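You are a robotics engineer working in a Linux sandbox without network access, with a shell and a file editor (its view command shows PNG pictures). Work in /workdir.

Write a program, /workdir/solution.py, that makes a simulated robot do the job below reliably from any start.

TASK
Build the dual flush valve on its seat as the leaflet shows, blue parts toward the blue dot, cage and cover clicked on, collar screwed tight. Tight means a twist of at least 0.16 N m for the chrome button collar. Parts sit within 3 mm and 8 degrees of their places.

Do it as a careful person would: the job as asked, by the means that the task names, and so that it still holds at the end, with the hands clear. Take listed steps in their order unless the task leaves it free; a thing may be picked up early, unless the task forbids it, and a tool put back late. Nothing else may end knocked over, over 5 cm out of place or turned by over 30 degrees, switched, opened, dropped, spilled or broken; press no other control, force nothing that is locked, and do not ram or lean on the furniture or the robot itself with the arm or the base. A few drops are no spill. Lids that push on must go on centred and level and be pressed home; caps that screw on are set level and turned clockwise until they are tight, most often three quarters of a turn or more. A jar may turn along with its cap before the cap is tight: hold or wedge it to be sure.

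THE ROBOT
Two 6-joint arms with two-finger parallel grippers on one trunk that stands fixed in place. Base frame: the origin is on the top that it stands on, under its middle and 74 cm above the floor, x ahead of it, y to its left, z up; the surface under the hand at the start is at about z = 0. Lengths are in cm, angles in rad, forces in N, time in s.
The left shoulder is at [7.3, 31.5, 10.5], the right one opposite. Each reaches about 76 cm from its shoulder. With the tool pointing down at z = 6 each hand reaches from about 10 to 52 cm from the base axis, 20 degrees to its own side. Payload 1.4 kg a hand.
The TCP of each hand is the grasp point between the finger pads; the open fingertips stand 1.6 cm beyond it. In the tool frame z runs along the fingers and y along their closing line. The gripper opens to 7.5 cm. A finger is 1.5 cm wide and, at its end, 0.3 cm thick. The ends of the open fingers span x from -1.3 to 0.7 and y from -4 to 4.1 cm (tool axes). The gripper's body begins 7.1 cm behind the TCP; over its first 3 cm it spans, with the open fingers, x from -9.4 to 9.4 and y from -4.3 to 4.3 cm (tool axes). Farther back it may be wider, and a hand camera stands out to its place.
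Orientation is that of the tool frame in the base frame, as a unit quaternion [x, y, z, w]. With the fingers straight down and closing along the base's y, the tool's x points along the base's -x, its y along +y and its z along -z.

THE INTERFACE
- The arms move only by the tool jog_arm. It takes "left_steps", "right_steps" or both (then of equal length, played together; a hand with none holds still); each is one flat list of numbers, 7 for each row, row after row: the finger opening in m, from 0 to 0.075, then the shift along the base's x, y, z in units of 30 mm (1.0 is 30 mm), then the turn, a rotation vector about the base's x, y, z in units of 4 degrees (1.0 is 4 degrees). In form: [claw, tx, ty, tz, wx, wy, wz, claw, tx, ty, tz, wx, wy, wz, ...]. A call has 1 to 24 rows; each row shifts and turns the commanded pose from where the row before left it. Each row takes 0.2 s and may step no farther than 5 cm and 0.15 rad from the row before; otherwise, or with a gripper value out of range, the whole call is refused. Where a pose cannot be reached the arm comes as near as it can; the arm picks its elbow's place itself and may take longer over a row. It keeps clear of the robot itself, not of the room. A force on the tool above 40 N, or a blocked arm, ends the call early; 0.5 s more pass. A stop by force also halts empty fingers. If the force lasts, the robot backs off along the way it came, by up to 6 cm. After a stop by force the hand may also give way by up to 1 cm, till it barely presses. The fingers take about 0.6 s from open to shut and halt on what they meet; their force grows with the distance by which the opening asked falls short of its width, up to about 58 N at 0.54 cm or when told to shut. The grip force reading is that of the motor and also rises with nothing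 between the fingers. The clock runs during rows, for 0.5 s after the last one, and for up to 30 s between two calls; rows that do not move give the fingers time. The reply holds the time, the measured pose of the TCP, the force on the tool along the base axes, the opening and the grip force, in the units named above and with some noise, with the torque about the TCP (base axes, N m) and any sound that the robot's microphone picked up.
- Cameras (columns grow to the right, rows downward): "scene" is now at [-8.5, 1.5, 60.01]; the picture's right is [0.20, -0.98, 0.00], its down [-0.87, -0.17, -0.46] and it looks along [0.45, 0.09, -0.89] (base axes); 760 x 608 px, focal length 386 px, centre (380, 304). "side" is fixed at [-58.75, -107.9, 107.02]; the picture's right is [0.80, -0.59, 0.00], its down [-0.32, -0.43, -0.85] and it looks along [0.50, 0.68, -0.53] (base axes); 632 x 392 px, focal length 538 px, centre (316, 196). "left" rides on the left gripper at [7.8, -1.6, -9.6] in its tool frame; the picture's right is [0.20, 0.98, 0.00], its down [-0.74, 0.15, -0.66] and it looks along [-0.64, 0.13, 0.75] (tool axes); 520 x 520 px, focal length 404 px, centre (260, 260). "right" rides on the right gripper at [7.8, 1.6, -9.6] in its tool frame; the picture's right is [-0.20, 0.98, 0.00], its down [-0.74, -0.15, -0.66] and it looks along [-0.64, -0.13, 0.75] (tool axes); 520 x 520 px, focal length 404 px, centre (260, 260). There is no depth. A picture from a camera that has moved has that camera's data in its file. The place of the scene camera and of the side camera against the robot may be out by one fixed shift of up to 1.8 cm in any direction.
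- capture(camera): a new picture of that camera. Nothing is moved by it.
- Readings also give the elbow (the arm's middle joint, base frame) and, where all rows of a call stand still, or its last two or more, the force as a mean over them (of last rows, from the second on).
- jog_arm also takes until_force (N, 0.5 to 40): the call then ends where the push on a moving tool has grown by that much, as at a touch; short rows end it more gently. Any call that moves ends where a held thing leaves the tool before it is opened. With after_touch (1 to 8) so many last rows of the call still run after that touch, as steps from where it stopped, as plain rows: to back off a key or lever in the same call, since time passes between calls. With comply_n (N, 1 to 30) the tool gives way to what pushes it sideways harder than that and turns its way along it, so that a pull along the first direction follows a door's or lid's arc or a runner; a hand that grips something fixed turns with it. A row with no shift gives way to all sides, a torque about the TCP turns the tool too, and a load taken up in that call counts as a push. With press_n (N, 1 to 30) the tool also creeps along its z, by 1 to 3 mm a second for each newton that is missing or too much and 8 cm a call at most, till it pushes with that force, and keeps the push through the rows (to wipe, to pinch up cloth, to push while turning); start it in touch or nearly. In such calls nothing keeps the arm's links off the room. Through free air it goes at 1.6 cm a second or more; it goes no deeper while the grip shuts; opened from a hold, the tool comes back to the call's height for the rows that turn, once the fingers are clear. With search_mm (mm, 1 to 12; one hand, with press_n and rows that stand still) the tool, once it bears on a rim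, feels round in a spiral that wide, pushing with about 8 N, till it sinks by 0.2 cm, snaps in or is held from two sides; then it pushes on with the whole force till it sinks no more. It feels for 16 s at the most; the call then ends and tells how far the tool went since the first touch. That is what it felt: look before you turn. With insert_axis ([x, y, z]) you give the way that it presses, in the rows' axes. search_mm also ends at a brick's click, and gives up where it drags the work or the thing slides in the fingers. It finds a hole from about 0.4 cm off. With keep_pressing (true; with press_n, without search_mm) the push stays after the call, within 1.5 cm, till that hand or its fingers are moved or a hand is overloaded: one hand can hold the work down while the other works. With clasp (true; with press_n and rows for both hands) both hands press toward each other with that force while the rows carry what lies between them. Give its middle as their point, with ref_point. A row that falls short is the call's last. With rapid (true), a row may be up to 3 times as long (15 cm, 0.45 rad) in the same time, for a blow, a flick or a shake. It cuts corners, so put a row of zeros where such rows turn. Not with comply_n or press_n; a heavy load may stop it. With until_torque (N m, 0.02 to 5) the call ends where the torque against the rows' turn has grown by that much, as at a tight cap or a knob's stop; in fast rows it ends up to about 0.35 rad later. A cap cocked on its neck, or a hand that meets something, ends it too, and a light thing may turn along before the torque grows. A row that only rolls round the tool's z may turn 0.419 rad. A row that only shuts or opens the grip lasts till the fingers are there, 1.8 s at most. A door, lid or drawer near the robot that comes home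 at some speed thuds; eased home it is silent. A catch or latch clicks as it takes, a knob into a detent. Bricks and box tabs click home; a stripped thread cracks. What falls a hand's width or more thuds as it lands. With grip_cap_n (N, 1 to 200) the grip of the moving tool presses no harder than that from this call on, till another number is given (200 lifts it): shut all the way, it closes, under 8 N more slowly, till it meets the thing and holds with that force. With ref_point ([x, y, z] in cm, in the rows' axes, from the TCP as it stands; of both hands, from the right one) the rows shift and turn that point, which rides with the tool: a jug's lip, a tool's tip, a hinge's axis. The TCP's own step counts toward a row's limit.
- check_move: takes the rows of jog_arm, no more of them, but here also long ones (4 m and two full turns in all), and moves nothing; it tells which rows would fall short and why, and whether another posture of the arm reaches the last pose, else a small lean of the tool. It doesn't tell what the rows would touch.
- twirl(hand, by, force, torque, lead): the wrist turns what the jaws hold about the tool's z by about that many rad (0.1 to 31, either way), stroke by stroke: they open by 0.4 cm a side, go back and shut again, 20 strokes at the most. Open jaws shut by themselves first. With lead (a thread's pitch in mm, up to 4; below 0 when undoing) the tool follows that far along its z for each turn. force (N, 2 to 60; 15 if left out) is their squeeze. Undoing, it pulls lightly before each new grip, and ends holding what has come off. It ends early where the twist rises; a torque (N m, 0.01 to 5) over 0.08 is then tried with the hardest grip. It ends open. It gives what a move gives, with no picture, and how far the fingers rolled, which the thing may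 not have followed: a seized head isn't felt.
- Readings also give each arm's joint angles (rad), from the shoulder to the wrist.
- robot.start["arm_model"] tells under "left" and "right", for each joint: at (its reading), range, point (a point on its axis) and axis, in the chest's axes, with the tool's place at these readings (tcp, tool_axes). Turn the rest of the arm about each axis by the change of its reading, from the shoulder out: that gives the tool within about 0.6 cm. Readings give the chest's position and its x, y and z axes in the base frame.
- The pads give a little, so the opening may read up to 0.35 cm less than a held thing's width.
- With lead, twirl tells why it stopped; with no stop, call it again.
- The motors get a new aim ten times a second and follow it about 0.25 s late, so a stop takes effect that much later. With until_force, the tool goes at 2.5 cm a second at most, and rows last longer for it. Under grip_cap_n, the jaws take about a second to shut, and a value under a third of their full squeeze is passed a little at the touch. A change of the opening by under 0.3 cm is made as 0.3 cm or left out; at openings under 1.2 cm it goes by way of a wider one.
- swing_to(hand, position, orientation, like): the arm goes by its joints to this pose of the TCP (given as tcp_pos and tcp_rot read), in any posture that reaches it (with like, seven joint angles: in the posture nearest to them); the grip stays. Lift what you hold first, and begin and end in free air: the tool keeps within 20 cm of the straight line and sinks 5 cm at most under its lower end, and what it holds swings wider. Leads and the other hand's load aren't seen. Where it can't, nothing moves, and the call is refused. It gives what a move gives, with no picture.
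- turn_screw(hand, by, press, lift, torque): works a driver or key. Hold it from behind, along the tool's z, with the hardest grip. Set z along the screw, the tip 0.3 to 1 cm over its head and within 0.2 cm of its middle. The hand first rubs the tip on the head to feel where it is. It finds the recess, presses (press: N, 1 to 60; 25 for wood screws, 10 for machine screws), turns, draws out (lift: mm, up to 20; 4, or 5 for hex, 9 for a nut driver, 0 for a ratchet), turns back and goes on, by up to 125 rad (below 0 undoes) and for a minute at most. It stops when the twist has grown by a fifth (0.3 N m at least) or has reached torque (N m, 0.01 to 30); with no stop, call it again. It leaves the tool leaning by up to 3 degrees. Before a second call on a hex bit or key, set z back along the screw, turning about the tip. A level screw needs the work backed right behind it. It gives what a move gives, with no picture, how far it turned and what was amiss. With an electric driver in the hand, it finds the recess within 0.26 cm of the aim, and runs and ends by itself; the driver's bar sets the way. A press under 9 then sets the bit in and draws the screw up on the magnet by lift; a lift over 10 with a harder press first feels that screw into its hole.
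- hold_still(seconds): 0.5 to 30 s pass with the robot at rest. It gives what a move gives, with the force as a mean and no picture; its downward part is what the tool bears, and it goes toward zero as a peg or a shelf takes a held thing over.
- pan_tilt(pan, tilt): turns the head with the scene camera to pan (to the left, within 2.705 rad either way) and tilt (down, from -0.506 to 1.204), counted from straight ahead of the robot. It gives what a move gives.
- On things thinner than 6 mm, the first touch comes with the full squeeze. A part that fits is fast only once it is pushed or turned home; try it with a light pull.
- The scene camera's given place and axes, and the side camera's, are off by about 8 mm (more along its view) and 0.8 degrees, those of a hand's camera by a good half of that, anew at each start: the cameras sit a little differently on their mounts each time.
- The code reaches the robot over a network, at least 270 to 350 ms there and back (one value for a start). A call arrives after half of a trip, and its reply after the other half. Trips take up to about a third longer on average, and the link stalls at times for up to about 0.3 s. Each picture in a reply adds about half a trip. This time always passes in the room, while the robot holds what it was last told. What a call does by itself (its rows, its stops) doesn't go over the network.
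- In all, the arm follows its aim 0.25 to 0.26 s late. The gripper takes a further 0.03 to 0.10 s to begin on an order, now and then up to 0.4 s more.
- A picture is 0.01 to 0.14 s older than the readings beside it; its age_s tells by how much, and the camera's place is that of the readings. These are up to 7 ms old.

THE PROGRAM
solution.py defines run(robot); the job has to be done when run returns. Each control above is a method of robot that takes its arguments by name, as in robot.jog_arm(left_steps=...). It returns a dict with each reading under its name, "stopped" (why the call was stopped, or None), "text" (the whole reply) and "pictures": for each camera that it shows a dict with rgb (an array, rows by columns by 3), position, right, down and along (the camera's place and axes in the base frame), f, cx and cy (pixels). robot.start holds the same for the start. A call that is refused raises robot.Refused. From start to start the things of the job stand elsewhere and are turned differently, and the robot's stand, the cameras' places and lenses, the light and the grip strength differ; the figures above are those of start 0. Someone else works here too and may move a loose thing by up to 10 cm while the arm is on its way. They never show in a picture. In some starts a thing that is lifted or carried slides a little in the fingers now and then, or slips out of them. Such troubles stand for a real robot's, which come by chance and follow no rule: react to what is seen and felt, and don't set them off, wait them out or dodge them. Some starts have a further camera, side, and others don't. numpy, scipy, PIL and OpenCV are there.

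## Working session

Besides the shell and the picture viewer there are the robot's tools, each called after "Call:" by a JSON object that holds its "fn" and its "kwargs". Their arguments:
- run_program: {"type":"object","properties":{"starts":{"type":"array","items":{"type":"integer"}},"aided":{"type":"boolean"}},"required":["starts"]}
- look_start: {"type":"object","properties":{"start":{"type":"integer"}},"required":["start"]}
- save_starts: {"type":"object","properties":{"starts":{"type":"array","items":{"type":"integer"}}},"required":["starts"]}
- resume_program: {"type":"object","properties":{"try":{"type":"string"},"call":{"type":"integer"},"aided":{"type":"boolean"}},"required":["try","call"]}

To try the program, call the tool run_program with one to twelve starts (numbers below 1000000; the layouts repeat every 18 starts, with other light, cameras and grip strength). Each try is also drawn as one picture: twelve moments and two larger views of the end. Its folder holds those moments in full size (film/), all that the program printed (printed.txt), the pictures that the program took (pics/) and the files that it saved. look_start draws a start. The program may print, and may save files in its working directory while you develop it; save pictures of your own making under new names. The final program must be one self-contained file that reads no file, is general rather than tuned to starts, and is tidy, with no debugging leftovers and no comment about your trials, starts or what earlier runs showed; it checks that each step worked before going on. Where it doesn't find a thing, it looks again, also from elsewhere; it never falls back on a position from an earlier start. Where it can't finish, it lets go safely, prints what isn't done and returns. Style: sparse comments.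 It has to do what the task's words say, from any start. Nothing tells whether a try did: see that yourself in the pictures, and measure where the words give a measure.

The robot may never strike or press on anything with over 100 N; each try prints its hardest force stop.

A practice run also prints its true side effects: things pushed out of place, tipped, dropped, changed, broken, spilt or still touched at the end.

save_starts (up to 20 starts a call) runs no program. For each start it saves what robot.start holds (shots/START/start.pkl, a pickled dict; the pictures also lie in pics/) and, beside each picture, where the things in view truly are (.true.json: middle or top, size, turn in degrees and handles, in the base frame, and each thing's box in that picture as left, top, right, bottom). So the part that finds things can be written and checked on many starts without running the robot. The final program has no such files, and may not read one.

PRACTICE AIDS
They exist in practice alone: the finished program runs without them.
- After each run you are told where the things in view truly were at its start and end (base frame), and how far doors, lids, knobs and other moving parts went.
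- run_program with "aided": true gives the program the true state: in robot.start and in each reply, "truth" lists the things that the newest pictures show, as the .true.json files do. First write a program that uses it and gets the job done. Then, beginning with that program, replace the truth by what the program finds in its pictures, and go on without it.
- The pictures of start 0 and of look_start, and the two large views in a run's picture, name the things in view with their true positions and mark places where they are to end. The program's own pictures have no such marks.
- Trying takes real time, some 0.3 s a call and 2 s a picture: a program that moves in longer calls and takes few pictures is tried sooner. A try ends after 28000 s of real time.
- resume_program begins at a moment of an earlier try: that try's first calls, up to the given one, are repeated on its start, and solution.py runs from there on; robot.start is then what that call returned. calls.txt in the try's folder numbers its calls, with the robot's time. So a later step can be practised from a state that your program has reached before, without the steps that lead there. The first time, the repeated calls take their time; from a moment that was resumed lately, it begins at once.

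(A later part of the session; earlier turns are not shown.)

```bash
cd /workdir && cat src/c_parts.py src/i_look.py
```

```text
def ring(material, inner, outer, height, bevel=0.0, mouth=0.0):
    """A ring with bevelled outer corners and a bevelled bore."""
    profile = [(inner + mouth, 0), (outer - bevel, 0), (outer, bevel), (outer, height - bevel), (outer - bevel, height),
               (inner + mouth, height), (inner, height - mouth), (inner, mouth), (inner + mouth, 0)]
    return Shape().turned(material, [p for p, before in zip(profile, [None] + profile) if p != before])


def seat_shape():
    s = Shape().box(WOOD, -8.2, 8.2, -5.2, 5.2, 0, 1.2).turned(WHITE, [(3.9, 1.2), (3.9, 2.4), (0, 2.4)])
    s.turned(WHITE, [(2.95, 2.4), (2.95, 2.65), (2.8, 2.8), (2.6, 2.8), (2.45, 2.65), (2.45, 2.4)])
    s.disc(BLACK, (0, 0), 1.17, 2.4)
    for a in (-1, 1):
        s.box(WHITE, 3 * a, 6.2 * a, -1.28, 1.28, 1.2, 2.398).disc(BLUE if a > 0 else GREEN, (7.2 * a, 0), 0.68, 1.2)
        for b in (-1, 1):
            s.box(WHITE, 4.4 * a, 6 * a, 0.85 * b, 1.28 * b, 2.4, 2.95).disc(STEEL, (7.5 * a, 4.5 * b), 0.33, 1.2)
    return s.done(0.4)


def stand_shape():
    s = Shape().box(WOOD, -4.2, 4.2, -1.8, 1.8, 0, 0.6)
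    for a in (-1, 1):
        s.turned(WOOD, [(0.7, 0.6), (0.7, 2), (0.4, 2), (0.4, 0.6)], (2.1 * a, 0))
        for b in (-1, 1):
            s.disc(STEEL, (3.5 * a, 1.1 * b), 0.33, 0.6)
    return s.done(0.25)


def nest_shape():
    s = Shape().box(WOOD, -2.5, 2.5, -2.5, 2.5, 0, 0.6)
    return s.turned(WOOD, [(1.7, 0.6), (1.7, 1.3), (1.1, 1.3), (1.1, 0.6)]).done()


def leaflet_shape():
    foot = [(-9.65, -21, 0), (9.65, -21, 0), (9.65, 21, 0), (-9.65, 21, 0)]
    return Shape().block(WHITE, foot, [(5.5, -21, 26.4), (5.8, -21, 26.4), (5.8, 21, 26.4), (5.5, 21, 26.4)]).done(1)


def tube_shape():
    return Shape().turned(GREY, [(0.78, 0), (1, 0), (1, 0.7), (2.1, 0.7), (2.1, 1), (2, 1.1), (1.09, 1.1), (1.09, 7.7),
                                 (0.99, 7.8), (0.78, 7.8), (0.78, 0)]).done()


def cage_shape():
    s = ring(WHITE, 3.02, 3.5, 0.9).turned(WHITE, [(2.58, 3.4), (2.8, 3.4), (2.8, 8.8), (2.58, 8.8), (2.58, 3.4)])
    for a in (-1, 1):
        s.box(WHITE, 3.3 * a, 6 * a, -0.78, 0.78, 0.002, 0.898)
        s.turned(BLUE if a > 0 else GREEN, [(0.7, 0.9), (0.7, 2.96), (0.3, 2.96), (0.3, 10.3), (0.2, 10.4), (0, 10.4)],
                 (5 * a, 0))
    for k in range(4):
        ends = [[(r0, -0.5, z), (r1, -0.5, z), (r1, 0.5, z), (r0, 0.5, z)] for r0, r1, z in ((3.05, 3.47, 0.8), (2.48, 2.9, 3.7))]
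        s.block(WHITE, *(np.array(ends) @ rz(PI / 4 + k * PI / 2).T))
    return s.done(0.35)


def cover_shape():
    s = Shape().turned(GREY, [(0, 0), (2.8, 0), (2.8, 0.8), (2.7, 0.9), (2.4, 0.9), (2.4, 2.15), (2.25, 2.3), (2.08, 2.3),
                              (2.08, 0.8), (0, 0.8)])
    for a in (-1, 1):
        s.turned(GREY, [(0.64, 0.8), (0.64, 2.4), (0.45, 2.4), (0.33, 2.28), (0.33, 0.8)], (a, 0))
        s.box(GREY, 2.6 * a, 4.55 * a, -0.6, 0.6, 0.002, 0.818)
        s.turned(GREY, [(0.32, 0), (0.8, 0), (0.8, 0.82), (0.32, 0.82), (0.32, 0)], (5 * a, 0))
    return s.done(0.25)


def collar_shape():
    return Shape().turned(CHROME, [(2.5, 0), (2.85, 0), (2.85, 1.5), (2.8, 1.5), (2.8, 3.25), (2.65, 3.4), (2.25, 3.4),
                                   (2.13, 3.28), (2.13, 1.4), (2.5, 1.4), (2.5, 0)]).done()


def rod_shape(colour):
    return Shape().turned(colour, [(0, 0), (0.22, 0), (0.29, 0.08), (0.29, 3.72), (0.22, 3.8), (0, 3.8)]).done(0.2)


def button_shape(colour):
    a = np.linspace(-1, 1, 13) * np.arccos(0.08 / 2.045)
    return Shape().prism(WHITE, 2.045 * np.c_[np.cos(a), np.sin(a)], 0, 2.2).disc(colour, (1.03, 0), 0.58, 2.2).done(0.25)


@lru_cache(maxsize=None)
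def jaws_shape(width):
    """Both fingers, in tool axes."""
    levels = [(1.6, -0.3, 0.28), (1.2, -0.8, 0.38), (-1.02, -2.96, 0.76), (-3.33, -4.95, 1.71), (-5.12, -8.15, 2.45)]
    s = Shape()
    for side in (-1, 1):
        sections = [[(x, side * (y + width / 2), z) for x, y in ((0.72, lean), (far, lean), (far, back), (0.72, back))]
                    for z, far, back in levels for lean in [0.053 * (1.6 - z) - 0.04]]
        for a, b in zip(sections, sections[1:]):
            s.block(FINGER, a, b)
    return s.done(0.25)


class Thing(Body):
    """Something on the table; T is where it is believed to be, give or take doubt, or None.

    turns: how many turns about its axis look alike (0: all). lies: how else than upright it may rest.
    """

    def __init__(self, name, shape, colour, turns, lies=()):
        super().__init__(shape, None)
        self.name, self.colour, self.turns, self.doubt = name, colour, turns, 0.0
        self.rests = []
        for R in (np.eye(3), *lies):
            middle = R @ shape.middle
            self.rests.append(pose(R, (-middle[0], -middle[1], -(shape.points @ R[2]).min())))
        self.usual, self.not_at = self.rests[0], []

    def alike(self):
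        """The turns about its axis that leave it looking the same."""
        return pose(rz(np.arange(self.turns or 24) * 2 * PI / (self.turns or 24)))

    def spun_like(self, T, like):
        """T turned about the thing's axis, as far as that leaves it looking the same, to be nearest to like."""
        M = T[:3, :3].T @ like[:3, :3]
        angle = np.arctan2(M[1, 0] - M[0, 1], M[0, 0] + M[1, 1])
        return T @ pose(rz(angle - (wrap(angle, 2 * PI / self.turns) if self.turns else 0)))

    def at_rest(self, T):
        """The pose in which it comes to rest if it is let go at T."""
        poses = T @ self.alike()
        _, i, k = min((norm(P[2, :3] - R[2, :3]), i, k) for i, P in enumerate(poses) for k, R in enumerate(self.rests))
        M = poses[i, :3, :3] @ self.rests[k][:3, :3].T
        yaw = np.arctan2(M[1, 0] - M[0, 1], M[0, 0] + M[1, 1])
        return pose(rz(yaw), move(T, self.shape.middle) * [1, 1, 0]) @ self.rests[k]


class Part(Thing):
    """A part of the valve.

    It belongs at goal in the frame of base, and may touch from entry above there. The jaws take it across width,
    at one of the heights holds, with the force squeeze; it clicks or seats under the force push.
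    """

    def __init__(self, name, shape, colour, turns, lies, base, goal, entry, width, holds, squeeze, push=0.0):
        super().__init__(name, shape, colour, turns, lies)
        self.base, self.goal, self.entry, self.push = base, goal, entry, push
        self.width, self.holds, self.squeeze = width, holds, squeeze
        self.fitted, self.failed, self.last_seen = False, [], None

    def home(self):
        return self.base.T @ self.goal

    def misses_by(self, T, goal):
        """About how far sideways the part's rim at T is from where it is at goal, after sinking."""
        d = gap(T, goal)
        return norm(np.r_[d[:2], 2.5 * d[3:5], 0.7 * self.shape.radius * d[5] * (self.turns > 0)])


def valve_parts(seat):
    """The parts in the leaflet's order; the seat's x axis points to the blue dot."""
    side, over = [rx(PI / 2)], [rx(PI)]
    washer = Part("washer", ring(RED, 1.1, 2.4, 1.0, 0.1, 0.1).done(), RED, 0, [], seat, shift(z=2.4), 0.55, 4.8, [0.8], 6)
    tube = Part("lift tube", tube_shape(), GREY, 0, [rx(98.5 * DEG)], washer, shift(z=0.3), 0.7, 2.18, [6.6, 4.0], 20)
    cage = Part("cage", cage_shape(), WHITE, 1, [rx(-95 * DEG), rx(95 * DEG)], seat, shift(z=2.4), 8.1, 5.6, [7.8, 6.8, 5.4],
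                45, 22)
    cage.usual = cage.rests[1]
    floats = [Part(f"{name} float", ring(colour, 0.34, r, h, 0.2, 0.15).done(0.25), colour, 0, side, cage, shift(x, 0, 2.96),
                   7.44, 2 * r, [h - 0.9, h / 2], 15) for name, colour, r, h, x in (("blue", BLUE, 1.8, 4.2, 5), ("green", GREEN, 1.5, 2.6, -5))]
    cover = Part("cover", cover_shape(), GREY, 2, over, cage, shift(z=8.8), 1.6, 4.8, [1.7], 45, 22)
    colours = (("blue", BLUE, 0), ("green", GREEN, PI))
    rods = [Part(f"{name} push rod", rod_shape(colour), colour, 0, side, cover, pose(rz(yaw)) @ shift(1, 0, -0.7), 3.1, 0.58,
                 [3.1, 1.9], 15) for name, colour, yaw in colours]
    collar = Part("collar", collar_shape(), CHROME, 0, side + over, cover, shift(z=0.9), 2.2, 5.6, [2.4], 25)
    buttons = [Part(f"{name} button", button_shape(colour), WHITE, 1, over + [ry(PI / 2), ry(-PI / 2)], cover,
                    pose(rz(yaw), (0, 0, 3.1)), 1.2, 1.97, [1.75], 15) for name, colour, yaw in colours]
    return [washer, tube, cage, *floats, cover, *rods, collar, *buttons]
# ---------------------------------------------------------------- looking

class Lookout(World):
    """Finds things with the head's camera and measures them with the hands' cameras."""

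    def __init__(self, robot):
        self.leaflet = Thing("leaflet", leaflet_shape(), WHITE, 1)
        self.seat = Thing("seat", seat_shape(), WOOD, 1)
        self.stand = Thing("rod stand", stand_shape(), WOOD, 2)
        self.parts = valve_parts(self.seat)
        self.loose = [self.stand, Thing("nest", nest_shape(), WOOD, 4)] + self.parts
        super().__init__(robot, [self.leaflet, self.seat] + self.loose)
        self.head_error = None

    def built(self, *but):
        return [self.seat] + [part for part in self.parts if part.fitted and part not in but]

    def head_view(self, pan):
        self.robot.pan_tilt(pan=float(pan), tilt=1.03)
        view = View(self.robot.capture(camera="scene")["pictures"]["scene"])
        view.balls = np.vstack([POST[:-5]] + [np.vstack([robot_balls(a, a.q), base_balls(a.side)]) for a in self.arms])
        view.balls[:, 3] += 0.8
        if self.head_error is not None:
            given, bodies = view.T, self.standing()
            tie = Tie(view, spread(1.2, 0.8))
            view.T = nudge(given, self.head_error)
            turn_view(view, self.seat, bodies, 18)
            share, amount = fit([(view, self.seat)], bodies, [view], [tie], (4, 3, 2))[0][0].support()
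            if share > 0.4 and amount > 30:
                self.head_error = gap(given, view.T)
            view.T = nudge(given, self.head_error)
        return view

    def hand_view(self, arm):
        view, other = arm.picture(), self.other(arm)
        view.balls = np.vstack([robot_balls(other, other.q)[:-16], POST, base_balls(-1), base_balls(1)])
        view.screens.append((other.fingers().shape, inv(view.T) @ other.T))
        return view

    def viewpoints(self, arm, point, distances, tilts, above=80):
        """Joint angles and camera poses that show point above the fingers, with room to spare."""
        radial = np.arctan2(point[1] + 30 * arm.side, point[0] - 6)
        d, heading, tilt = (g.ravel() for g in np.meshgrid(distances, np.arange(-105, 106, 15) * DEG, np.array(tilts) * DEG))
        T = tool_pose((0, 0, 0), radial + heading, tilt)
        in_tool = move(arm.mount, np.outer(d, unit([0, -above, 404])))
        T[:, :3, 3] = point - (T[:, :3, :3] @ in_tool[..., None])[..., 0]
        q = inverse(arm.side, T)
        k = np.flatnonzero((margin(q) > 0.15) & (T[:, 2, 3] > 10.5))
        k = k[self.room(arm, q[k], 7.5) > 1.5] if len(k) else k
        return q[k], T[k] @ arm.mount

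    def views_around(self, near):
        """Ever more thorough looks over the table: from the head with the arms out of the way, then from the hands."""
        ahead = np.arctan2(near[1], near[0] + 14)
        for heading, pans in ((100, (ahead, ahead + 0.6, ahead - 0.6)), (140, (0.6, -0.6)), (20, (0.9, -0.9))):
            for arm in self.arms:
                self.park(arm, heading)
            for pan in pans:
                yield self.head_view(pan)
        spots = [np.array([x, y, 0.0]) for x in (10, 27, 44) for y in range(-60, 61, 20)]
        for spot in sorted([near * [1, 1, 0]] + spots, key=lambda p: norm(p - near)):
            arm = self.arms[int(spot[1] < 0)]
            q, _ = self.viewpoints(arm, spot, (26, 32), (-10, 0, 10, 20))
            if len(q):
                self.go(arm, q[np.abs(q[:, 4:] - (PI / 2, 0)).sum(1).argmin()])
                yield self.hand_view(arm)

    def candidates(self, view, thing, bodies, near=None):
        found = find(view, thing, bodies, near)
        if "rod" in thing.name and thing is not self.stand and self.stand.T is not None:
            give = spread((0.1, 0.1, 0.03), (4, 4, 1))
            found += [track(view, thing.shape, self.stand.T @ shift(x, 0, 0.6), bodies, give, 3) for x in (-2.1, 2.1)]
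        return sorted(found, key=lambda m: -m[0])

    def search(self, things, near, looks=40, sure=0.55):
        """Looks for things whose places are not known, till each is found or there is nowhere left to look from."""
        found, scores = [], {}
        for count, view in enumerate(self.views_around(near), 1):
            for thing in things:
                if scores.get(thing, 0) < sure:
                    bodies = [t for t in self.standing(thing) if scores.get(t, 1) > 0.42]
                    found += [(score, thing, T) for score, T in self.candidates(view, thing, bodies) if score > 0.25
                              and all(norm(move(T, thing.shape.middle) - p) > 2 for p in thing.not_at)]
                    scores = self.assign(things, found)
            worst = min(scores.get(thing, 0) for thing in things)
            note("search", low={t.name: round(float(scores.get(t, 0)), 2) for t in things if scores.get(t, 0) < sure})
            if worst > (sure if count < 3 else 0.42 if count < 5 else 0.3) or count >= looks:
                break

    def assign(self, things, found):
        """Gives each thing its best place that no better match has taken."""
        scores, taken = {}, []
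        for thing in things:
            thing.T = None
        for score, thing, T in sorted(found, key=lambda m: -m[0]):
            middle = move(T, thing.shape.middle)
            if thing.T is None and all(norm(middle - p) > 0.5 * (r + thing.shape.radius) or t is self.stand for t, p, r in taken):
                thing.T, thing.doubt, scores[thing] = T, 0.5, score
                taken.append((thing, middle, thing.shape.radius))
        return scores

    def survey(self):
        view = View(self.robot.start["pictures"]["scene"])
        self.leaflet.T, self.leaflet.doubt = find_leaflet(view, self.leaflet, [])[1], 1.5
        ahead = self.leaflet.T[:3, 3] - [28, 0, 0]
        self.search([self.seat], ahead, sure=0.45)
        if self.seat.T is None:
            raise Trouble("the seat was not found")
        self.calibrate()
        self.seat.doubt, self.head_error = 0.0, np.zeros(6)
        for arm in self.arms:
            self.park(arm)
        score, T = find_leaflet(self.head_view(np.arctan2(ahead[1], 70)), self.leaflet, [self.seat])
        if score > 0.4:
            self.leaflet.T, self.leaflet.doubt = T, 0.7
        self.search(self.loose, self.seat.T[:3, 3], looks=7)
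        self.robot.pan_tilt(pan=float(np.arctan2(self.seat.T[1, 3], self.seat.T[0, 3] + 14)), tilt=1.03)

    def calibrate(self):
        """Finds where the hands' cameras sit, the joints' zero errors and the seat's place, from pictures of the seat."""
        shots, mounts = [], {}
        for arm in self.arms:
            arm.jaws(7.5)
            q, _ = self.viewpoints(arm, self.seat.T[:3, 3] + UP, (23, 28, 34), (-10, 0, 10, 20, 30))
            chosen = [q[np.abs(q - np.median(q, 0)).sum(1).argmin()]]
            for _ in range(4):
                chosen.append(q[np.linalg.norm((q[:, None] - chosen) * [2, 1.5, 1.5, 1, 1.5, 0.7], axis=2).min(1).argmax()])
            views, fits = [], []
            for goal in sorted(chosen, key=lambda c: c[0]):
                self.go(arm, goal)
                views.append(self.hand_view(arm))
                fits.append(gap(arm.given_mount, mount_from_fingers(views[-1], arm.fingers().shape, arm.given_mount)))
            mounts[arm] = nudge(arm.given_mount, np.median(fits, 0))
            shots += views
            self.park(arm)

        def model(x):
            for arm, own in zip(self.arms, x[3:].reshape(2, -1) * doubts):
                arm.zero_error, arm.mount = own[:6] + 1.7 * (1 - GEARING), pose(rot(own[6:9])) @ mounts[arm]
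                foot = shift(6, -30 * arm.side)
                arm.footing = foot @ pose(rot([*own[9:11], 0]), own[11:]) @ inv(foot)
            self.seat.T = pose(rz(x[2]), (x[0], x[1], 0))
            for view in shots:
                view.T = view.arm.true_pose(view.joints) @ view.arm.mount

        def misfit(x):
            model(x)
            misses = [gap(self.seat.T, view.T @ seen) / spread(0.08, 0.2) for view, seen in sightings]
            return np.concatenate(misses + [x[3:]])

        doubts = np.r_[0.025, 0.02, 0.025, 0.04, 0.03, 0.06, 0.007, 0.007, 0.007, 0.015, 0.015, 0.4, 0.4, 0.3]
        x = np.r_[self.seat.T[:2, 3], yaw_of(self.seat.T), 0 * doubts, 0 * doubts]
        for rough in (True, False):
            model(x)
            sightings = []
            for view in shots:
                view.screens[0] = (view.screens[0][0], inv(view.arm.mount))
                guesses = [self.seat.T] + [T for _, T in find(view, self.seat, [], self.seat.T[:3, 3])[:rough]]
                best = 0.4, None
                for T in guesses:
                    body = Body(self.seat.shape, T)
                    shift_body(view, body, [body], 40 if rough else 12)
                    edges, _ = fit([(view, body)], [body], [body], [Tie(body, spread(2, 4))], (14, 10, 6, 4, 2.5)[2 - 2 * rough:])
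                    best = max(best, (edges[0].support()[0], body.T), key=lambda b: b[0])
                if best[1] is not None:
                    sightings.append((view, inv(view.T) @ best[1]))
            if any(sum(view.arm is arm for view, _ in sightings) < 2 for arm in self.arms):
                raise Trouble("the hands' cameras did not make out the seat")
            x = least_squares(misfit, x, loss="soft_l1", f_scale=2.0, x_scale=np.r_[1, 1, 0.02, np.ones(len(x) - 3)]).x
        model(x)
        for arm in self.arms:
            arm.target = arm.q
        note("calibrated", doubts=doubts, x=x, misfit=misfit(x), shots=shots, sightings=sightings)

    def inspect(self, arm, part):
        """Measures a loose part from close by; it loses its place if it is not to be seen."""
        view, near = self.hand_view(arm), part.middle()
        if norm((near - self.stand.middle())[:2]) < 4 if self.stand.T is not None else False:
            score, T = track(view, self.stand.shape, self.stand.T, self.standing(self.stand), spread((1, 1, 0.4), (1, 1, 4)), 30)
            if score > 0.3:
                for thing in self.standing(self.stand):
                    if norm((thing.middle() - self.stand.middle())[:2]) < 3:
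                        thing.T, thing.doubt = T @ inv(self.stand.T) @ thing.T, 0.1
                self.stand.T, self.stand.doubt = T, 0.05
        bodies = self.standing(part)
        found = self.candidates(view, part, bodies, near)
        if not found or found[0][0] < 0.45:
            found.append(track(view, part.shape, part.T, bodies, spread((0.6, 0.6, 0.4), 3), 25))
        score, T = max(found, key=lambda m: m[0])
        note("inspect", part=part, score=score, T=T, view=view, bodies=bodies)
        if score < 0.33:
            part.T = None
            part.not_at.append(near)
            part.last_seen = near
            raise Trouble(f"the {part.name} is not where it was seen")
        part.T, part.doubt = part.spun_like(T, part.T), 0.1

    def watch(self, worker, point, sweep):
        """Brings the other arm's camera to look at point from the side, clear of the worker's joint angles sweep."""
        arm = self.other(worker)
        q, cameras = self.viewpoints(arm, point, (22, 25, 28, 32, 37), (5, 15, 25, 35), above=50)
        taken = robot_balls(worker, sweep).reshape(-1, 4)
        sights = unit(point - cameras[:, :3, 3])
        own = unit(point - (worker.T @ worker.mount)[:3, 3])
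        cost = (3 * (sights @ own) ** 2 + 4 * (sights[:, 2] + 0.45) ** 2 + 0.3 * np.abs(q - arm.target).max(1)
                + np.linalg.norm(point - cameras[:, :3, 3], axis=1) / 12)
        for k in np.argsort(cost)[:120]:
            line = beads(cameras[k, :3, 3], point - 3 * sights[k], 1.0, 12)
            if ball_gaps(robot_balls(arm, q[k], 7.5), taken) > 4.5 and ball_gaps(line, robot_balls(worker, worker.q)[:-16]) > 0.5:
                way = self.route(arm, q[k])
                if way is not None:
                    arm.swing(way)
                    return [arm]
        if ball_gaps(robot_balls(arm, arm.q), taken) < 4.5:
            self.park(arm)
        return []

    def valve_views(self, arms, part):
        """New pictures, with the cameras' poses fitted to what is built of the valve."""
        views = [self.hand_view(arm) for arm in arms]
        built, bodies = self.built(part), self.standing(part) + [part]
        ties = [Tie(view, spread(0.3, 0.4)) for view in views]
        for view, tie in zip(views, ties):
            fit([(view, thing) for thing in built], bodies, [view], [tie], (8, 4))
        return views, ties, built, bodies

    def sight_held(self, arm, watchers):
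        """Measures how the arm holds its part; gives the shift from the valve's frame to the frame the arm moves in."""
        part = arm.held
        part.T = arm.T @ arm.grip
        views, ties, built, bodies = self.valve_views([arm] + watchers, part)
        part.T = views[0].T @ inv(arm.mount) @ arm.grip
        ties.append(Tie(part, spread((0.4, 0.15, 0.4), (1.5, 6, 1.5)), base=views[0], handle=inv(arm.grip)))
        shift_body(views[0], part, bodies, 16)
        fit([(views[0], part)], bodies, [part], ties[-1:], (8, 5))
        edges, _ = fit([(view, thing) for view in views for thing in built + [part]], bodies, views + [part], ties, (5, 3, 2))
        tool = views[0].T @ inv(arm.mount)
        note("held", part=part, edges=edges, views=views, moved=gap(arm.grip, inv(tool) @ part.T), local=gap(tool, arm.T))
        arm.grip = inv(tool) @ part.T
        return arm.T @ inv(tool)

    def sight_placed(self, arms, part):
        """Measures where a part that was let go sits on the valve."""
        views, ties, built, bodies = self.valve_views(arms, part)
        ties.append(Tie(part, spread(0.3, 3)))
        edges, _ = fit([(view, thing) for view in views for thing in built + [part]], bodies, views + [part], ties, (8, 5, 3, 2))
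        note("placed", part=part, edges=edges, views=views)
        return arms[0].T @ inv(views[0].T @ inv(arms[0].mount))
```

```bash
cd /workdir && cat src/a_geom.py src/e_kin.py dev/debug.py dev/build.py
```

```text
"""Builds the dual flush valve with two arms, guided by 3D models fitted to the pictures. Lengths in cm."""
from copy import copy
from functools import lru_cache

import cv2
import numpy as np
from scipy.optimize import least_squares
from scipy.spatial import ConvexHull

cv2.setNumThreads(1)
PI = np.pi
DEG = PI / 180
UP = np.array([0.0, 0.0, 1.0])


# ---------------------------------------------------------------- geometry

def rot(w):
    return cv2.Rodrigues(np.asarray(w, float))[0]


def rotvec(R):
    v = np.array([R[2, 1] - R[1, 2], R[0, 2] - R[2, 0], R[1, 0] - R[0, 1]]) / 2
    s, c = norm(v), (R[0, 0] + R[1, 1] + R[2, 2] - 1) / 2
    if s > 1e-6:
        return v * (np.arctan2(s, c) / s)
    return v if c > 0 else cv2.Rodrigues(np.ascontiguousarray(R))[0].ravel()


def axis_turn(i, angle):
    R = np.zeros(np.shape(angle) + (3, 3))
    j, k = (i + 1) % 3, (i + 2) % 3
    R[..., i, i] = 1
    R[..., j, j] = R[..., k, k] = np.cos(angle)
    R[..., k, j] = np.sin(angle)
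    R[..., j, k] = -R[..., k, j]
    return R


def rx(angle):
    return axis_turn(0, angle)


def ry(angle):
    return axis_turn(1, angle)


def rz(angle):
    return axis_turn(2, angle)


def pose(R=np.eye(3), p=(0, 0, 0)):
    T = np.zeros(np.broadcast_shapes(np.shape(R)[:-2], np.shape(p)[:-1]) + (4, 4))
    T[..., :3, :3], T[..., :3, 3], T[..., 3, 3] = R, p, 1
    return T


def shift(x=0.0, y=0.0, z=0.0):
    return pose(p=np.stack(np.broadcast_arrays(x, y, z), -1))


def inv(T):
    R = np.swapaxes(T[..., :3, :3], -1, -2)
    return pose(R, -(R @ T[..., :3, 3:])[..., 0])


def move(T, P):
    """Points P (3 or n x 3) carried by the pose or poses T."""
    P = np.asarray(P, float)
    return P @ np.swapaxes(T[..., :3, :3], -1, -2) + (T[..., None, :3, 3] if P.ndim > 1 else T[..., :3, 3])


def nudge(T, d):
    """T shifted by d[:3] and turned about its own origin by d[3:], in base axes."""
    return pose(rot(d[3:]) @ T[:3, :3], T[:3, 3] + d[:3])


def gap(A, B):
    """The nudge that takes A to B."""
    return np.concatenate([B[:3, 3] - A[:3, 3], rotvec(B[:3, :3] @ A[:3, :3].T)])


def norm(v):
    return float(np.sqrt(np.dot(v, v)))


def unit(v):
    v = np.asarray(v, float)
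    return v / (np.linalg.norm(v, axis=-1, keepdims=True) + 1e-12)


def wrap(a, period=2 * PI):
    return (a + period / 2) % period - period / 2


def yaw_of(T):
    return np.arctan2(T[..., 1, 0], T[..., 0, 0])


def lean_of(T):
    return np.arccos(np.clip(T[..., 2, 2], -1, 1))


def turn_onto(a, b):
    v = np.cross(a, b)
    return rot(unit(v) * np.arctan2(norm(v), np.dot(a, b)))


def quat_matrix(q):
    q = unit(q) * (1 if q[3] >= 0 else -1)
    return rot(unit(q[:3]) * 2 * np.arctan2(norm(q[:3]), q[3]))


# ---------------------------------------------------------------- kinematics

SIDE = {"left": -1, "right": 1}
LOW = np.array([-2.58, -1.536, 0.5, -1.536, 0.035, -2.06])
HIGH = np.array([3.02, 2.06, 3.054, 1.536, 3.107, 2.06])
DOWN = np.diag([-1.0, 1.0, -1.0])
UPPER_ARM, FOREARM, WRIST, HAND = 26.4, np.array([24.5, 0, 6.0]), 7.4, np.array([4.4, 0, 16.63])


def chain(side, q):
    """The tool pose, and a point on each joint's axis with its direction, for joint angles q (... x 6)."""
    q = np.moveaxis(np.asarray(q, float), -1, 0)
    A = rz(side * q[0])
    foot = np.array([6, -30 * side, 10.5]) + 0 * A[..., 0]
    shoulder = foot + 2 * A[..., 0]
    elbow = shoulder + UPPER_ARM * (A @ ry(q[1]))[..., 2]
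    wrist = elbow + A @ ry(q[1] + q[2] - PI / 2) @ FOREARM
    B = A @ ry(q[1] + q[2] + q[3] - PI)
    knuckle = wrist - WRIST * B[..., 2]
    C = B @ rx(-side * (q[4] - PI / 2))
    R = C @ rz(-side * q[5]) @ DOWN
    points = np.stack([foot, shoulder, elbow, wrist, knuckle, knuckle], -2)
    axes = np.stack([side * A[..., 2], A[..., 1], A[..., 1], A[..., 1], -side * B[..., 0], -side * C[..., 2]], -2)
    return pose(R, knuckle + R @ HAND), points, axes


def forward(side, q):
    return chain(side, q)[0]


def jacobian(side, q, point):
    _, points, axes = chain(side, q)
    return np.c_[np.cross(axes, point - points), axes].T


def inverse(side, T):
    """Joint angles for tool poses T; they lie outside the joints' ranges where T is out of reach."""
    R = T[..., :3, :3]
    w = T[..., :3, 3] - R @ HAND - [6, -30 * side, 10.5]
    heading = np.arctan2(w[..., 1], w[..., 0])
    M = rz(-heading) @ R @ DOWN
    pitch = np.arctan2(M[..., 0, 2], M[..., 2, 2])
    r, z = np.hypot(w[..., 0], w[..., 1]) - 2 + WRIST * np.sin(pitch), w[..., 2] + WRIST * np.cos(pitch)
    fore = norm(FOREARM)
    c = (r * r + z * z - UPPER_ARM ** 2 - fore ** 2) / (2 * UPPER_ARM * fore)
    bend = np.arccos(np.clip(c, -1, 1))
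    q2 = np.arctan2(r, z) - np.arctan2(fore * np.sin(bend), UPPER_ARM + fore * np.cos(bend))
    q3 = bend + np.arctan2(FOREARM[2], FOREARM[0])
    q5 = PI / 2 + side * np.arcsin(np.clip(M[..., 1, 2], -1, 1))
    q6 = -side * np.arctan2(M[..., 1, 0], M[..., 1, 1])
    return np.stack([side * heading, q2, q3, pitch + PI - q2 - q3, q5, q6], -1)


def margin(q):
    return np.minimum(q - LOW, HIGH - q).min(-1)


def tool_pose(point, heading, tilt):
    """The tool at point with level jaws, its fingers leaning by tilt from straight down toward heading."""
    return pose(rz(heading) @ ry(-np.asarray(tilt)) @ DOWN, point)


def beads(a, b, radius, n):
    """Balls (x, y, z, radius) in a row from a to b."""
    at = np.linspace(0, 1, n)[:, None]
    centres = np.asarray(a, float)[..., None, :] * (1 - at) + np.asarray(b, float)[..., None, :] * at
    return np.concatenate([centres, np.full(centres.shape[:-1] + (1,), radius)], -1)


def carry_balls(T, balls):
    centres = move(T, balls[:, :3])
    return np.concatenate([centres, np.broadcast_to(balls[:, 3:], centres.shape[:-1] + (1,))], -1)


def arm_balls(side, q):
    """Balls that fill the arm from the shoulder to the gripper's motor."""
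    T, points, axes = chain(side, q)
    _, shoulder, elbow, wrist, knuckle, _ = np.moveaxis(points, -2, 0)
    across = axes[..., 1, :]
    along = unit(wrist - elbow)
    crook = elbow + 5.5 * np.cross(along, across) + 1.5 * along
    outward = -side * axes[..., 4, :]
    return np.concatenate([beads(shoulder, elbow, np.linspace([4.5], [6.0], 7), 7), beads(crook, wrist, 4.3, 7),
                           beads(wrist + 4 * outward, knuckle + 6 * outward, 3.8, 2),
                           beads(knuckle, knuckle + 6 * T[..., :3, 2], 3.5, 3)], -2)


def palm_balls(side, width):
    """Balls that fill the gripper's body and camera, in tool axes."""
    rails = [beads((x, -3.2, -8.3), (x, 3.2, -8.3), 1.6, 4) for x in (-8.3, -5.7, -3.1, -0.5)]
    sleds = [beads((-9.2, s * (width / 2 + 1.3), -6.3), (-0.4, s * (width / 2 + 1.3), -6.3), 1.4, 5) for s in (-1, 1)]
    stalk = [beads((0.5, 0.5 * side, -11), (5, 1.2 * side, -10.5), 1.0, 3), [(8.4, 1.7 * side, -10.3, 2.2)]]
    return np.vstack(rails + sleds + stalk + [[(-8.8, 0, -11.5, 2.6)]])


def finger_balls(width):
    """Balls that fill both fingers, in tool axes."""
    rows = []
    for z, far, back in ((1.45, -0.45, 0.3), (1.0, -1.0, 0.41), (0.4, -1.55, 0.52), (-0.3, -2.25, 0.64), (-1.1, -3.0, 0.8),
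                         (-2.1, -3.9, 1.2), (-3.3, -4.95, 1.7), (-4.6, -7.6, 2.25)):
        r = back / 2
        n = int((0.72 - far - back) / (0.35 + r)) + 2
        rows += [beads((0.72 - r, s * (width / 2 + r), z), (far + r, s * (width / 2 + r), z), r, n) for s in (-1, 1)]
    return np.vstack(rows)




# ================================================================ development only
import os, pickle, time, traceback
np.set_printoptions(precision=2, suppress=True, linewidth=200)
DEV = dict(n=0, calls=0, log=open("log.txt", "w"), t0=time.time(), job=None, truth={})
RESUME = None
STOP = None


def say(*a):
    print(f"[{DEV['calls']}]", *a, file=DEV["log"], flush=True)


def six(d):
    return "[" + " ".join(f"{x * 10:.1f}" for x in d[:3]) + "mm " + " ".join(f"{x / DEG:.1f}" for x in d[3:]) + "deg]"


def overlay(view, edges):
    im = cv2.resize(view.rgb[:int(view.size[1]), :, ::-1], None, fx=1.5, fy=1.5, interpolation=cv2.INTER_CUBIC)
    for e in edges:
        if e.view is view and len(e.local):
            px = view.project(move(e.body.T, e.local))
            ok = (e.score * np.exp(-0.5 * e.misses() ** 2)).max(1) > 0.25 if hasattr(e, "score") else np.ones(len(px), bool)
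            for p, o in zip(px, ok):
                q = ((p + 0.5) * 1.5 - 0.5) * 16
                cv2.circle(im, (int(q[0]), int(q[1])), 14, (255, 0, 255) if o else (0, 255, 255), -1, cv2.LINE_AA, 4)
    return im


def save(tag, views, edges):
    name = f"o{DEV['calls']:04d}_{tag.replace(' ', '_')}.jpg"
    cv2.imwrite(name, np.hstack([overlay(v, edges) for v in views]), [cv2.IMWRITE_JPEG_QUALITY, 80])


def state_of(job):
    arms = [{k: v for k, v in vars(a).items() if k not in ("robot", "held")} | {"held": a.held and a.held.name} for a in job.arms]
    things = {t.name: {k: v for k, v in vars(t).items() if k in ("T", "doubt", "fitted", "not_at", "last_seen")} for t in job.things}
    return dict(arms=arms, things=things, head_error=job.head_error)


def restore(job, s):
    names = {t.name: t for t in job.things}
    for t in job.things:
        vars(t).update(s["things"][t.name])
    for a, d in zip(job.arms, s["arms"]):
        vars(a).update(d)
        a.held = names.get(d["held"])
    job.head_error = s["head_error"]


def checkpoint(tag=""):
    if DEV["job"] is not None:
        DEV.setdefault("states", {})[DEV["calls"]] = pickle.dumps(state_of(DEV["job"]))


def note(tag, **k):
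    part, arm = k.get("part"), k.get("arm")
    name = part.name if part else ""
    if tag == "calibrated":
        m = k["misfit"][:6 * len(k["sightings"])].reshape(-1, 6) * spread(0.08, 0.2)
        say(tag, len(k["sightings"]), "seat", k["x"][:3], (k["x"][3:].reshape(2, -1) * k["doubts"] * np.r_[[1e3] * 11, 10, 10, 10]).round().astype(int).tolist(), "rms", six(np.sqrt((m ** 2).mean(0))))
    elif tag == "begin":
        say("=====", name, f"{time.time() - DEV['t0']:.0f}s")
        checkpoint()
        if STOP and name == STOP:
            raise SystemExit
    elif tag == "plan":
        G = k["G"]
        say(tag, name, arm.name, "cost %.1f+%.1f" % k["cost"], "tilt %.0f" % (np.arctan2(-G[2, 0], -G[2, 2]) / DEG), "tcp z %.2f" % G[2, 3], "at", part.T[:3, 3],
            k.get("release", ""), [(T[:2, 3].round(), round(T[2, 2], 1)) for T in k.get("chain", [])])
    elif tag == "inspect":
        b = Body(part.shape, k["T"])
        e = Edges(k["view"], b, k["bodies"] + [b])
        if len(e.local) > 3:
            e.search(2)
        say(tag, name, "score %.2f" % k["score"], "edges %.2f %.0f" % (e.support() if len(e.local) > 3 else (0, 0)), "moved", six(gap(part.T, part.spun_like(k["T"], part.T))), "z %.2f" % k["T"][2, 3])
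        save("inspect " + name, [k["view"]], [e])
    elif tag in ("held", "placed"):
        sup = lambda f: " ".join("%.2f/%.0f" % e.support() for e in k["edges"] if f(e) and len(e.local) > 3)
        say(tag, name, "own", sup(lambda e: e.body is part), "base", sup(lambda e: e.body is part.base), *(("grip", six(k["moved"]), "local", six(k["local"])) if tag == "held" else ()))
        save(tag + " " + name, k["views"], k["edges"])
    elif tag in ("hover", "result"):
        say("  " + tag, name, six(k["off"]))
    elif arm is not None:
        say("  " + tag, {a: b for a, b in k.items() if a not in ("arm", "miss", "part")}, six(k["miss"]) if "miss" in k else "", "F", arm.force, "M", arm.torque, "w", arm.width,
            [l for l in arm.sound.split("\n") if not l.startswith(("left", "right", "clock", "chest", "head pan"))] or "")
    else:
        say(tag, k)


class Spy:
    def __init__(self, robot):
        self.inner, self.start, self.Refused = robot, robot.start, robot.Refused

    def __getattr__(self, name):
        def call(**k):
            reply = getattr(self.inner, name)(**k)
            DEV["calls"] += 1
            extra = [l for l in reply["text"].split("\n") if not l.startswith(("left_", "right_", "clock", "chest", "head pan", "left joints", "right joints"))]
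            if name == "jog_arm" and (reply["stopped"] or any(w in reply["text"].lower() for w in ("reach", "heard"))):
                say("   REPLY", reply["stopped"], extra)
            for t in reply.get("truth") or []:
                DEV["truth"][t["name"]] = t
            return reply
        return call


real_run, real_init, real_survey = run, Job.__init__, Job.survey


def dev_init(self, robot):
    if RESUME:
        robot.start = pickle.load(open(f"/workdir/runs/{RESUME[0]}/start.pkl", "rb"))
    else:
        pickle.dump(robot.start, open("start.pkl", "wb"))
    real_init(self, robot)
    DEV["job"] = self


def dev_survey(self):
    if RESUME:
        restore(self, pickle.loads(pickle.load(open(f"/workdir/runs/{RESUME[0]}/states.pkl", "rb"))[RESUME[1]]))
        DEV["calls"] = RESUME[1]
    else:
        real_survey(self)
        say("found", {t.name: None if t.T is None else t.middle()[:2].round(1).tolist() for t in self.things})
        DEV["found"] = 1


Job.__init__, Job.survey = dev_init, dev_survey


def run(robot):
    try:
        real_run(Spy(robot))
    except SystemExit:
        checkpoint()
    except Exception:
        say("\n".join(l for l in traceback.format_exc().splitlines() if not l.strip().startswith(("~", "^")))[-900:])
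        print(traceback.format_exc().splitlines()[-1])
    finally:
        say("end", f"{time.time() - DEV['t0']:.0f}s")
        pickle.dump(DEV.get("states", {}), open("states.pkl", "wb"))
"""build.py [final] [RESUME=run,call] [STOP=part] [EXTRA=file]"""
import glob,sys,re
src=''.join(open(f).read().rstrip('\n')+'\n\n\n' for f in sorted(glob.glob('/workdir/src/*.py'))).rstrip('\n')+'\n'
a=dict(x.split('=') for x in sys.argv[1:] if '=' in x)
if 'final' in sys.argv:
    src=''.join(l for l in src.splitlines(True) if not l.strip().startswith('note('))
else:
    d=open('/workdir/dev/debug.py').read()
    if 'RESUME' in a: r,c=a['RESUME'].split(','); d=d.replace('RESUME = None',f'RESUME = ("{r}", {c})')
    if 'STOP' in a: d=d.replace('STOP = None',f'STOP = "{a["STOP"]}"')
    src+=d
    if 'EXTRA' in a: src+='\n'+open(a['EXTRA']).read()
open('/workdir/solution.py','w').write(src); compile(src,'s','exec'); print(len(src.splitlines()),'lines')
```

```bash
cd /workdir && cat dev/cat.py; ls runs/017_start0/ | head -50; python3 dev/cat.py 017_start0 112 139
```

```text
import sys,glob,cv2,numpy as np
run=sys.argv[1]; ims=[]
for c in sys.argv[2:]:
    for f in sorted(glob.glob(f'/workdir/runs/{run}/o{int(c):04d}_*.jpg')): ims.append(cv2.imread(f))
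tiles=[]
for im in ims: tiles+=[im[:,k:k+780] for k in range(0,im.shape[1],780)]
while len(tiles)%2: tiles.append(np.zeros_like(tiles[0]))
cv2.imwrite('/workdir/v/a.jpg',np.vstack([np.hstack(tiles[k:k+2]) for k in range(0,len(tiles),2)]),[cv2.IMWRITE_JPEG_QUALITY,85])
calls.txt
film
film.png
log.txt
o0061_inspect_washer.jpg
o0069_held_washer.jpg
o0073_held_washer.jpg
o0081_held_washer.jpg
o0084_held_washer.jpg
o0087_held_washer.jpg
o0090_held_washer.jpg
o0098_held_washer.jpg
o0106_held_washer.jpg
o0112_held_washer.jpg
o0115_held_washer.jpg
o0118_held_washer.jpg
o0130_held_washer.jpg
o0134_held_washer.jpg
o0139_held_washer.jpg
o0142_held_washer.jpg
pics
printed.txt
solution.py
start.pkl
states.pkl
```

View /workdir/v/a.jpg

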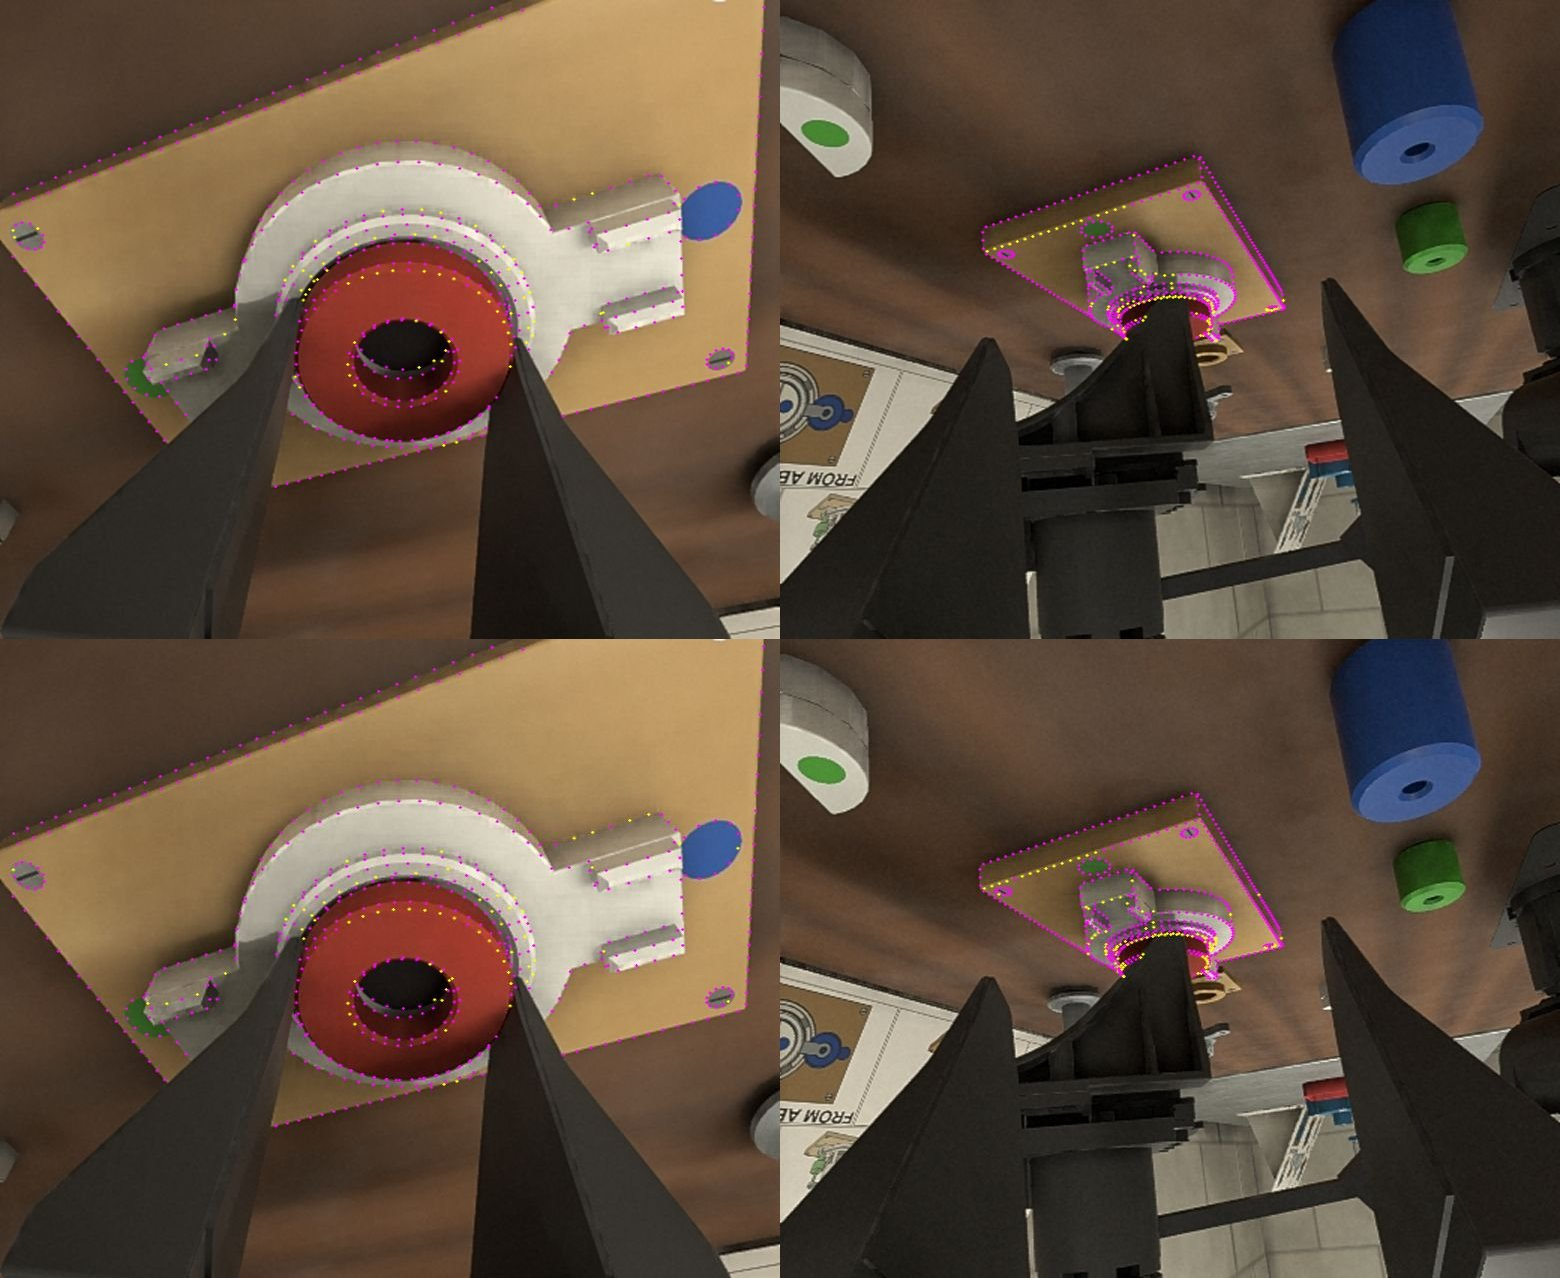

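```bash
cd /workdir && ls runs/017_start0/pics | tail -12; grep -n "" runs/017_start0/calls.txt | sed -n 108,116p | cut -c1-200; python3 -c "
import cv2,glob,numpy as np
fs=sorted(glob.glob('runs/017_start0/pics/*right.png'))
print(fs[-8:])
ims=[cv2.resize(cv2.imread(f)[160:260,190:320],None,fx=6,fy=6,interpolation=cv2.INTER_CUBIC) for f in fs[-4:]]
ims=[(255*(i/255.)**0.55).astype(np.uint8) for i in ims]
cv2.imwrite('v/a.jpg',np.vstack([np.hstack(ims[:2]),np.hstack(ims[2:])]))
"
```

```text
161_left.json
161_left.png
162_right.json
162_right.png
167_left.json
167_left.png
168_right.json
168_right.png
171_left.json
171_left.png
172_right.json
172_right.png
108:108 264.9 s jog_arm
109:109 265.9 s jog_arm
110:110 267.0 s jog_arm
111:111 267.3 s capture
112:112 267.9 s capture
113:113 285.3 s jog_arm
114:114 285.6 s capture
115:115 286.1 s capture
116:116 287.9 s jog_arm
['runs/017_start0/pics/132_right.png', 'runs/017_start0/pics/138_right.png', 'runs/017_start0/pics/142_right.png', 'runs/017_start0/pics/145_right.png', 'runs/017_start0/pics/158_right.png', 'runs/017_start0/pics/162_right.png', 'runs/017_start0/pics/168_right.png', 'runs/017_start0/pics/172_right.png']
```

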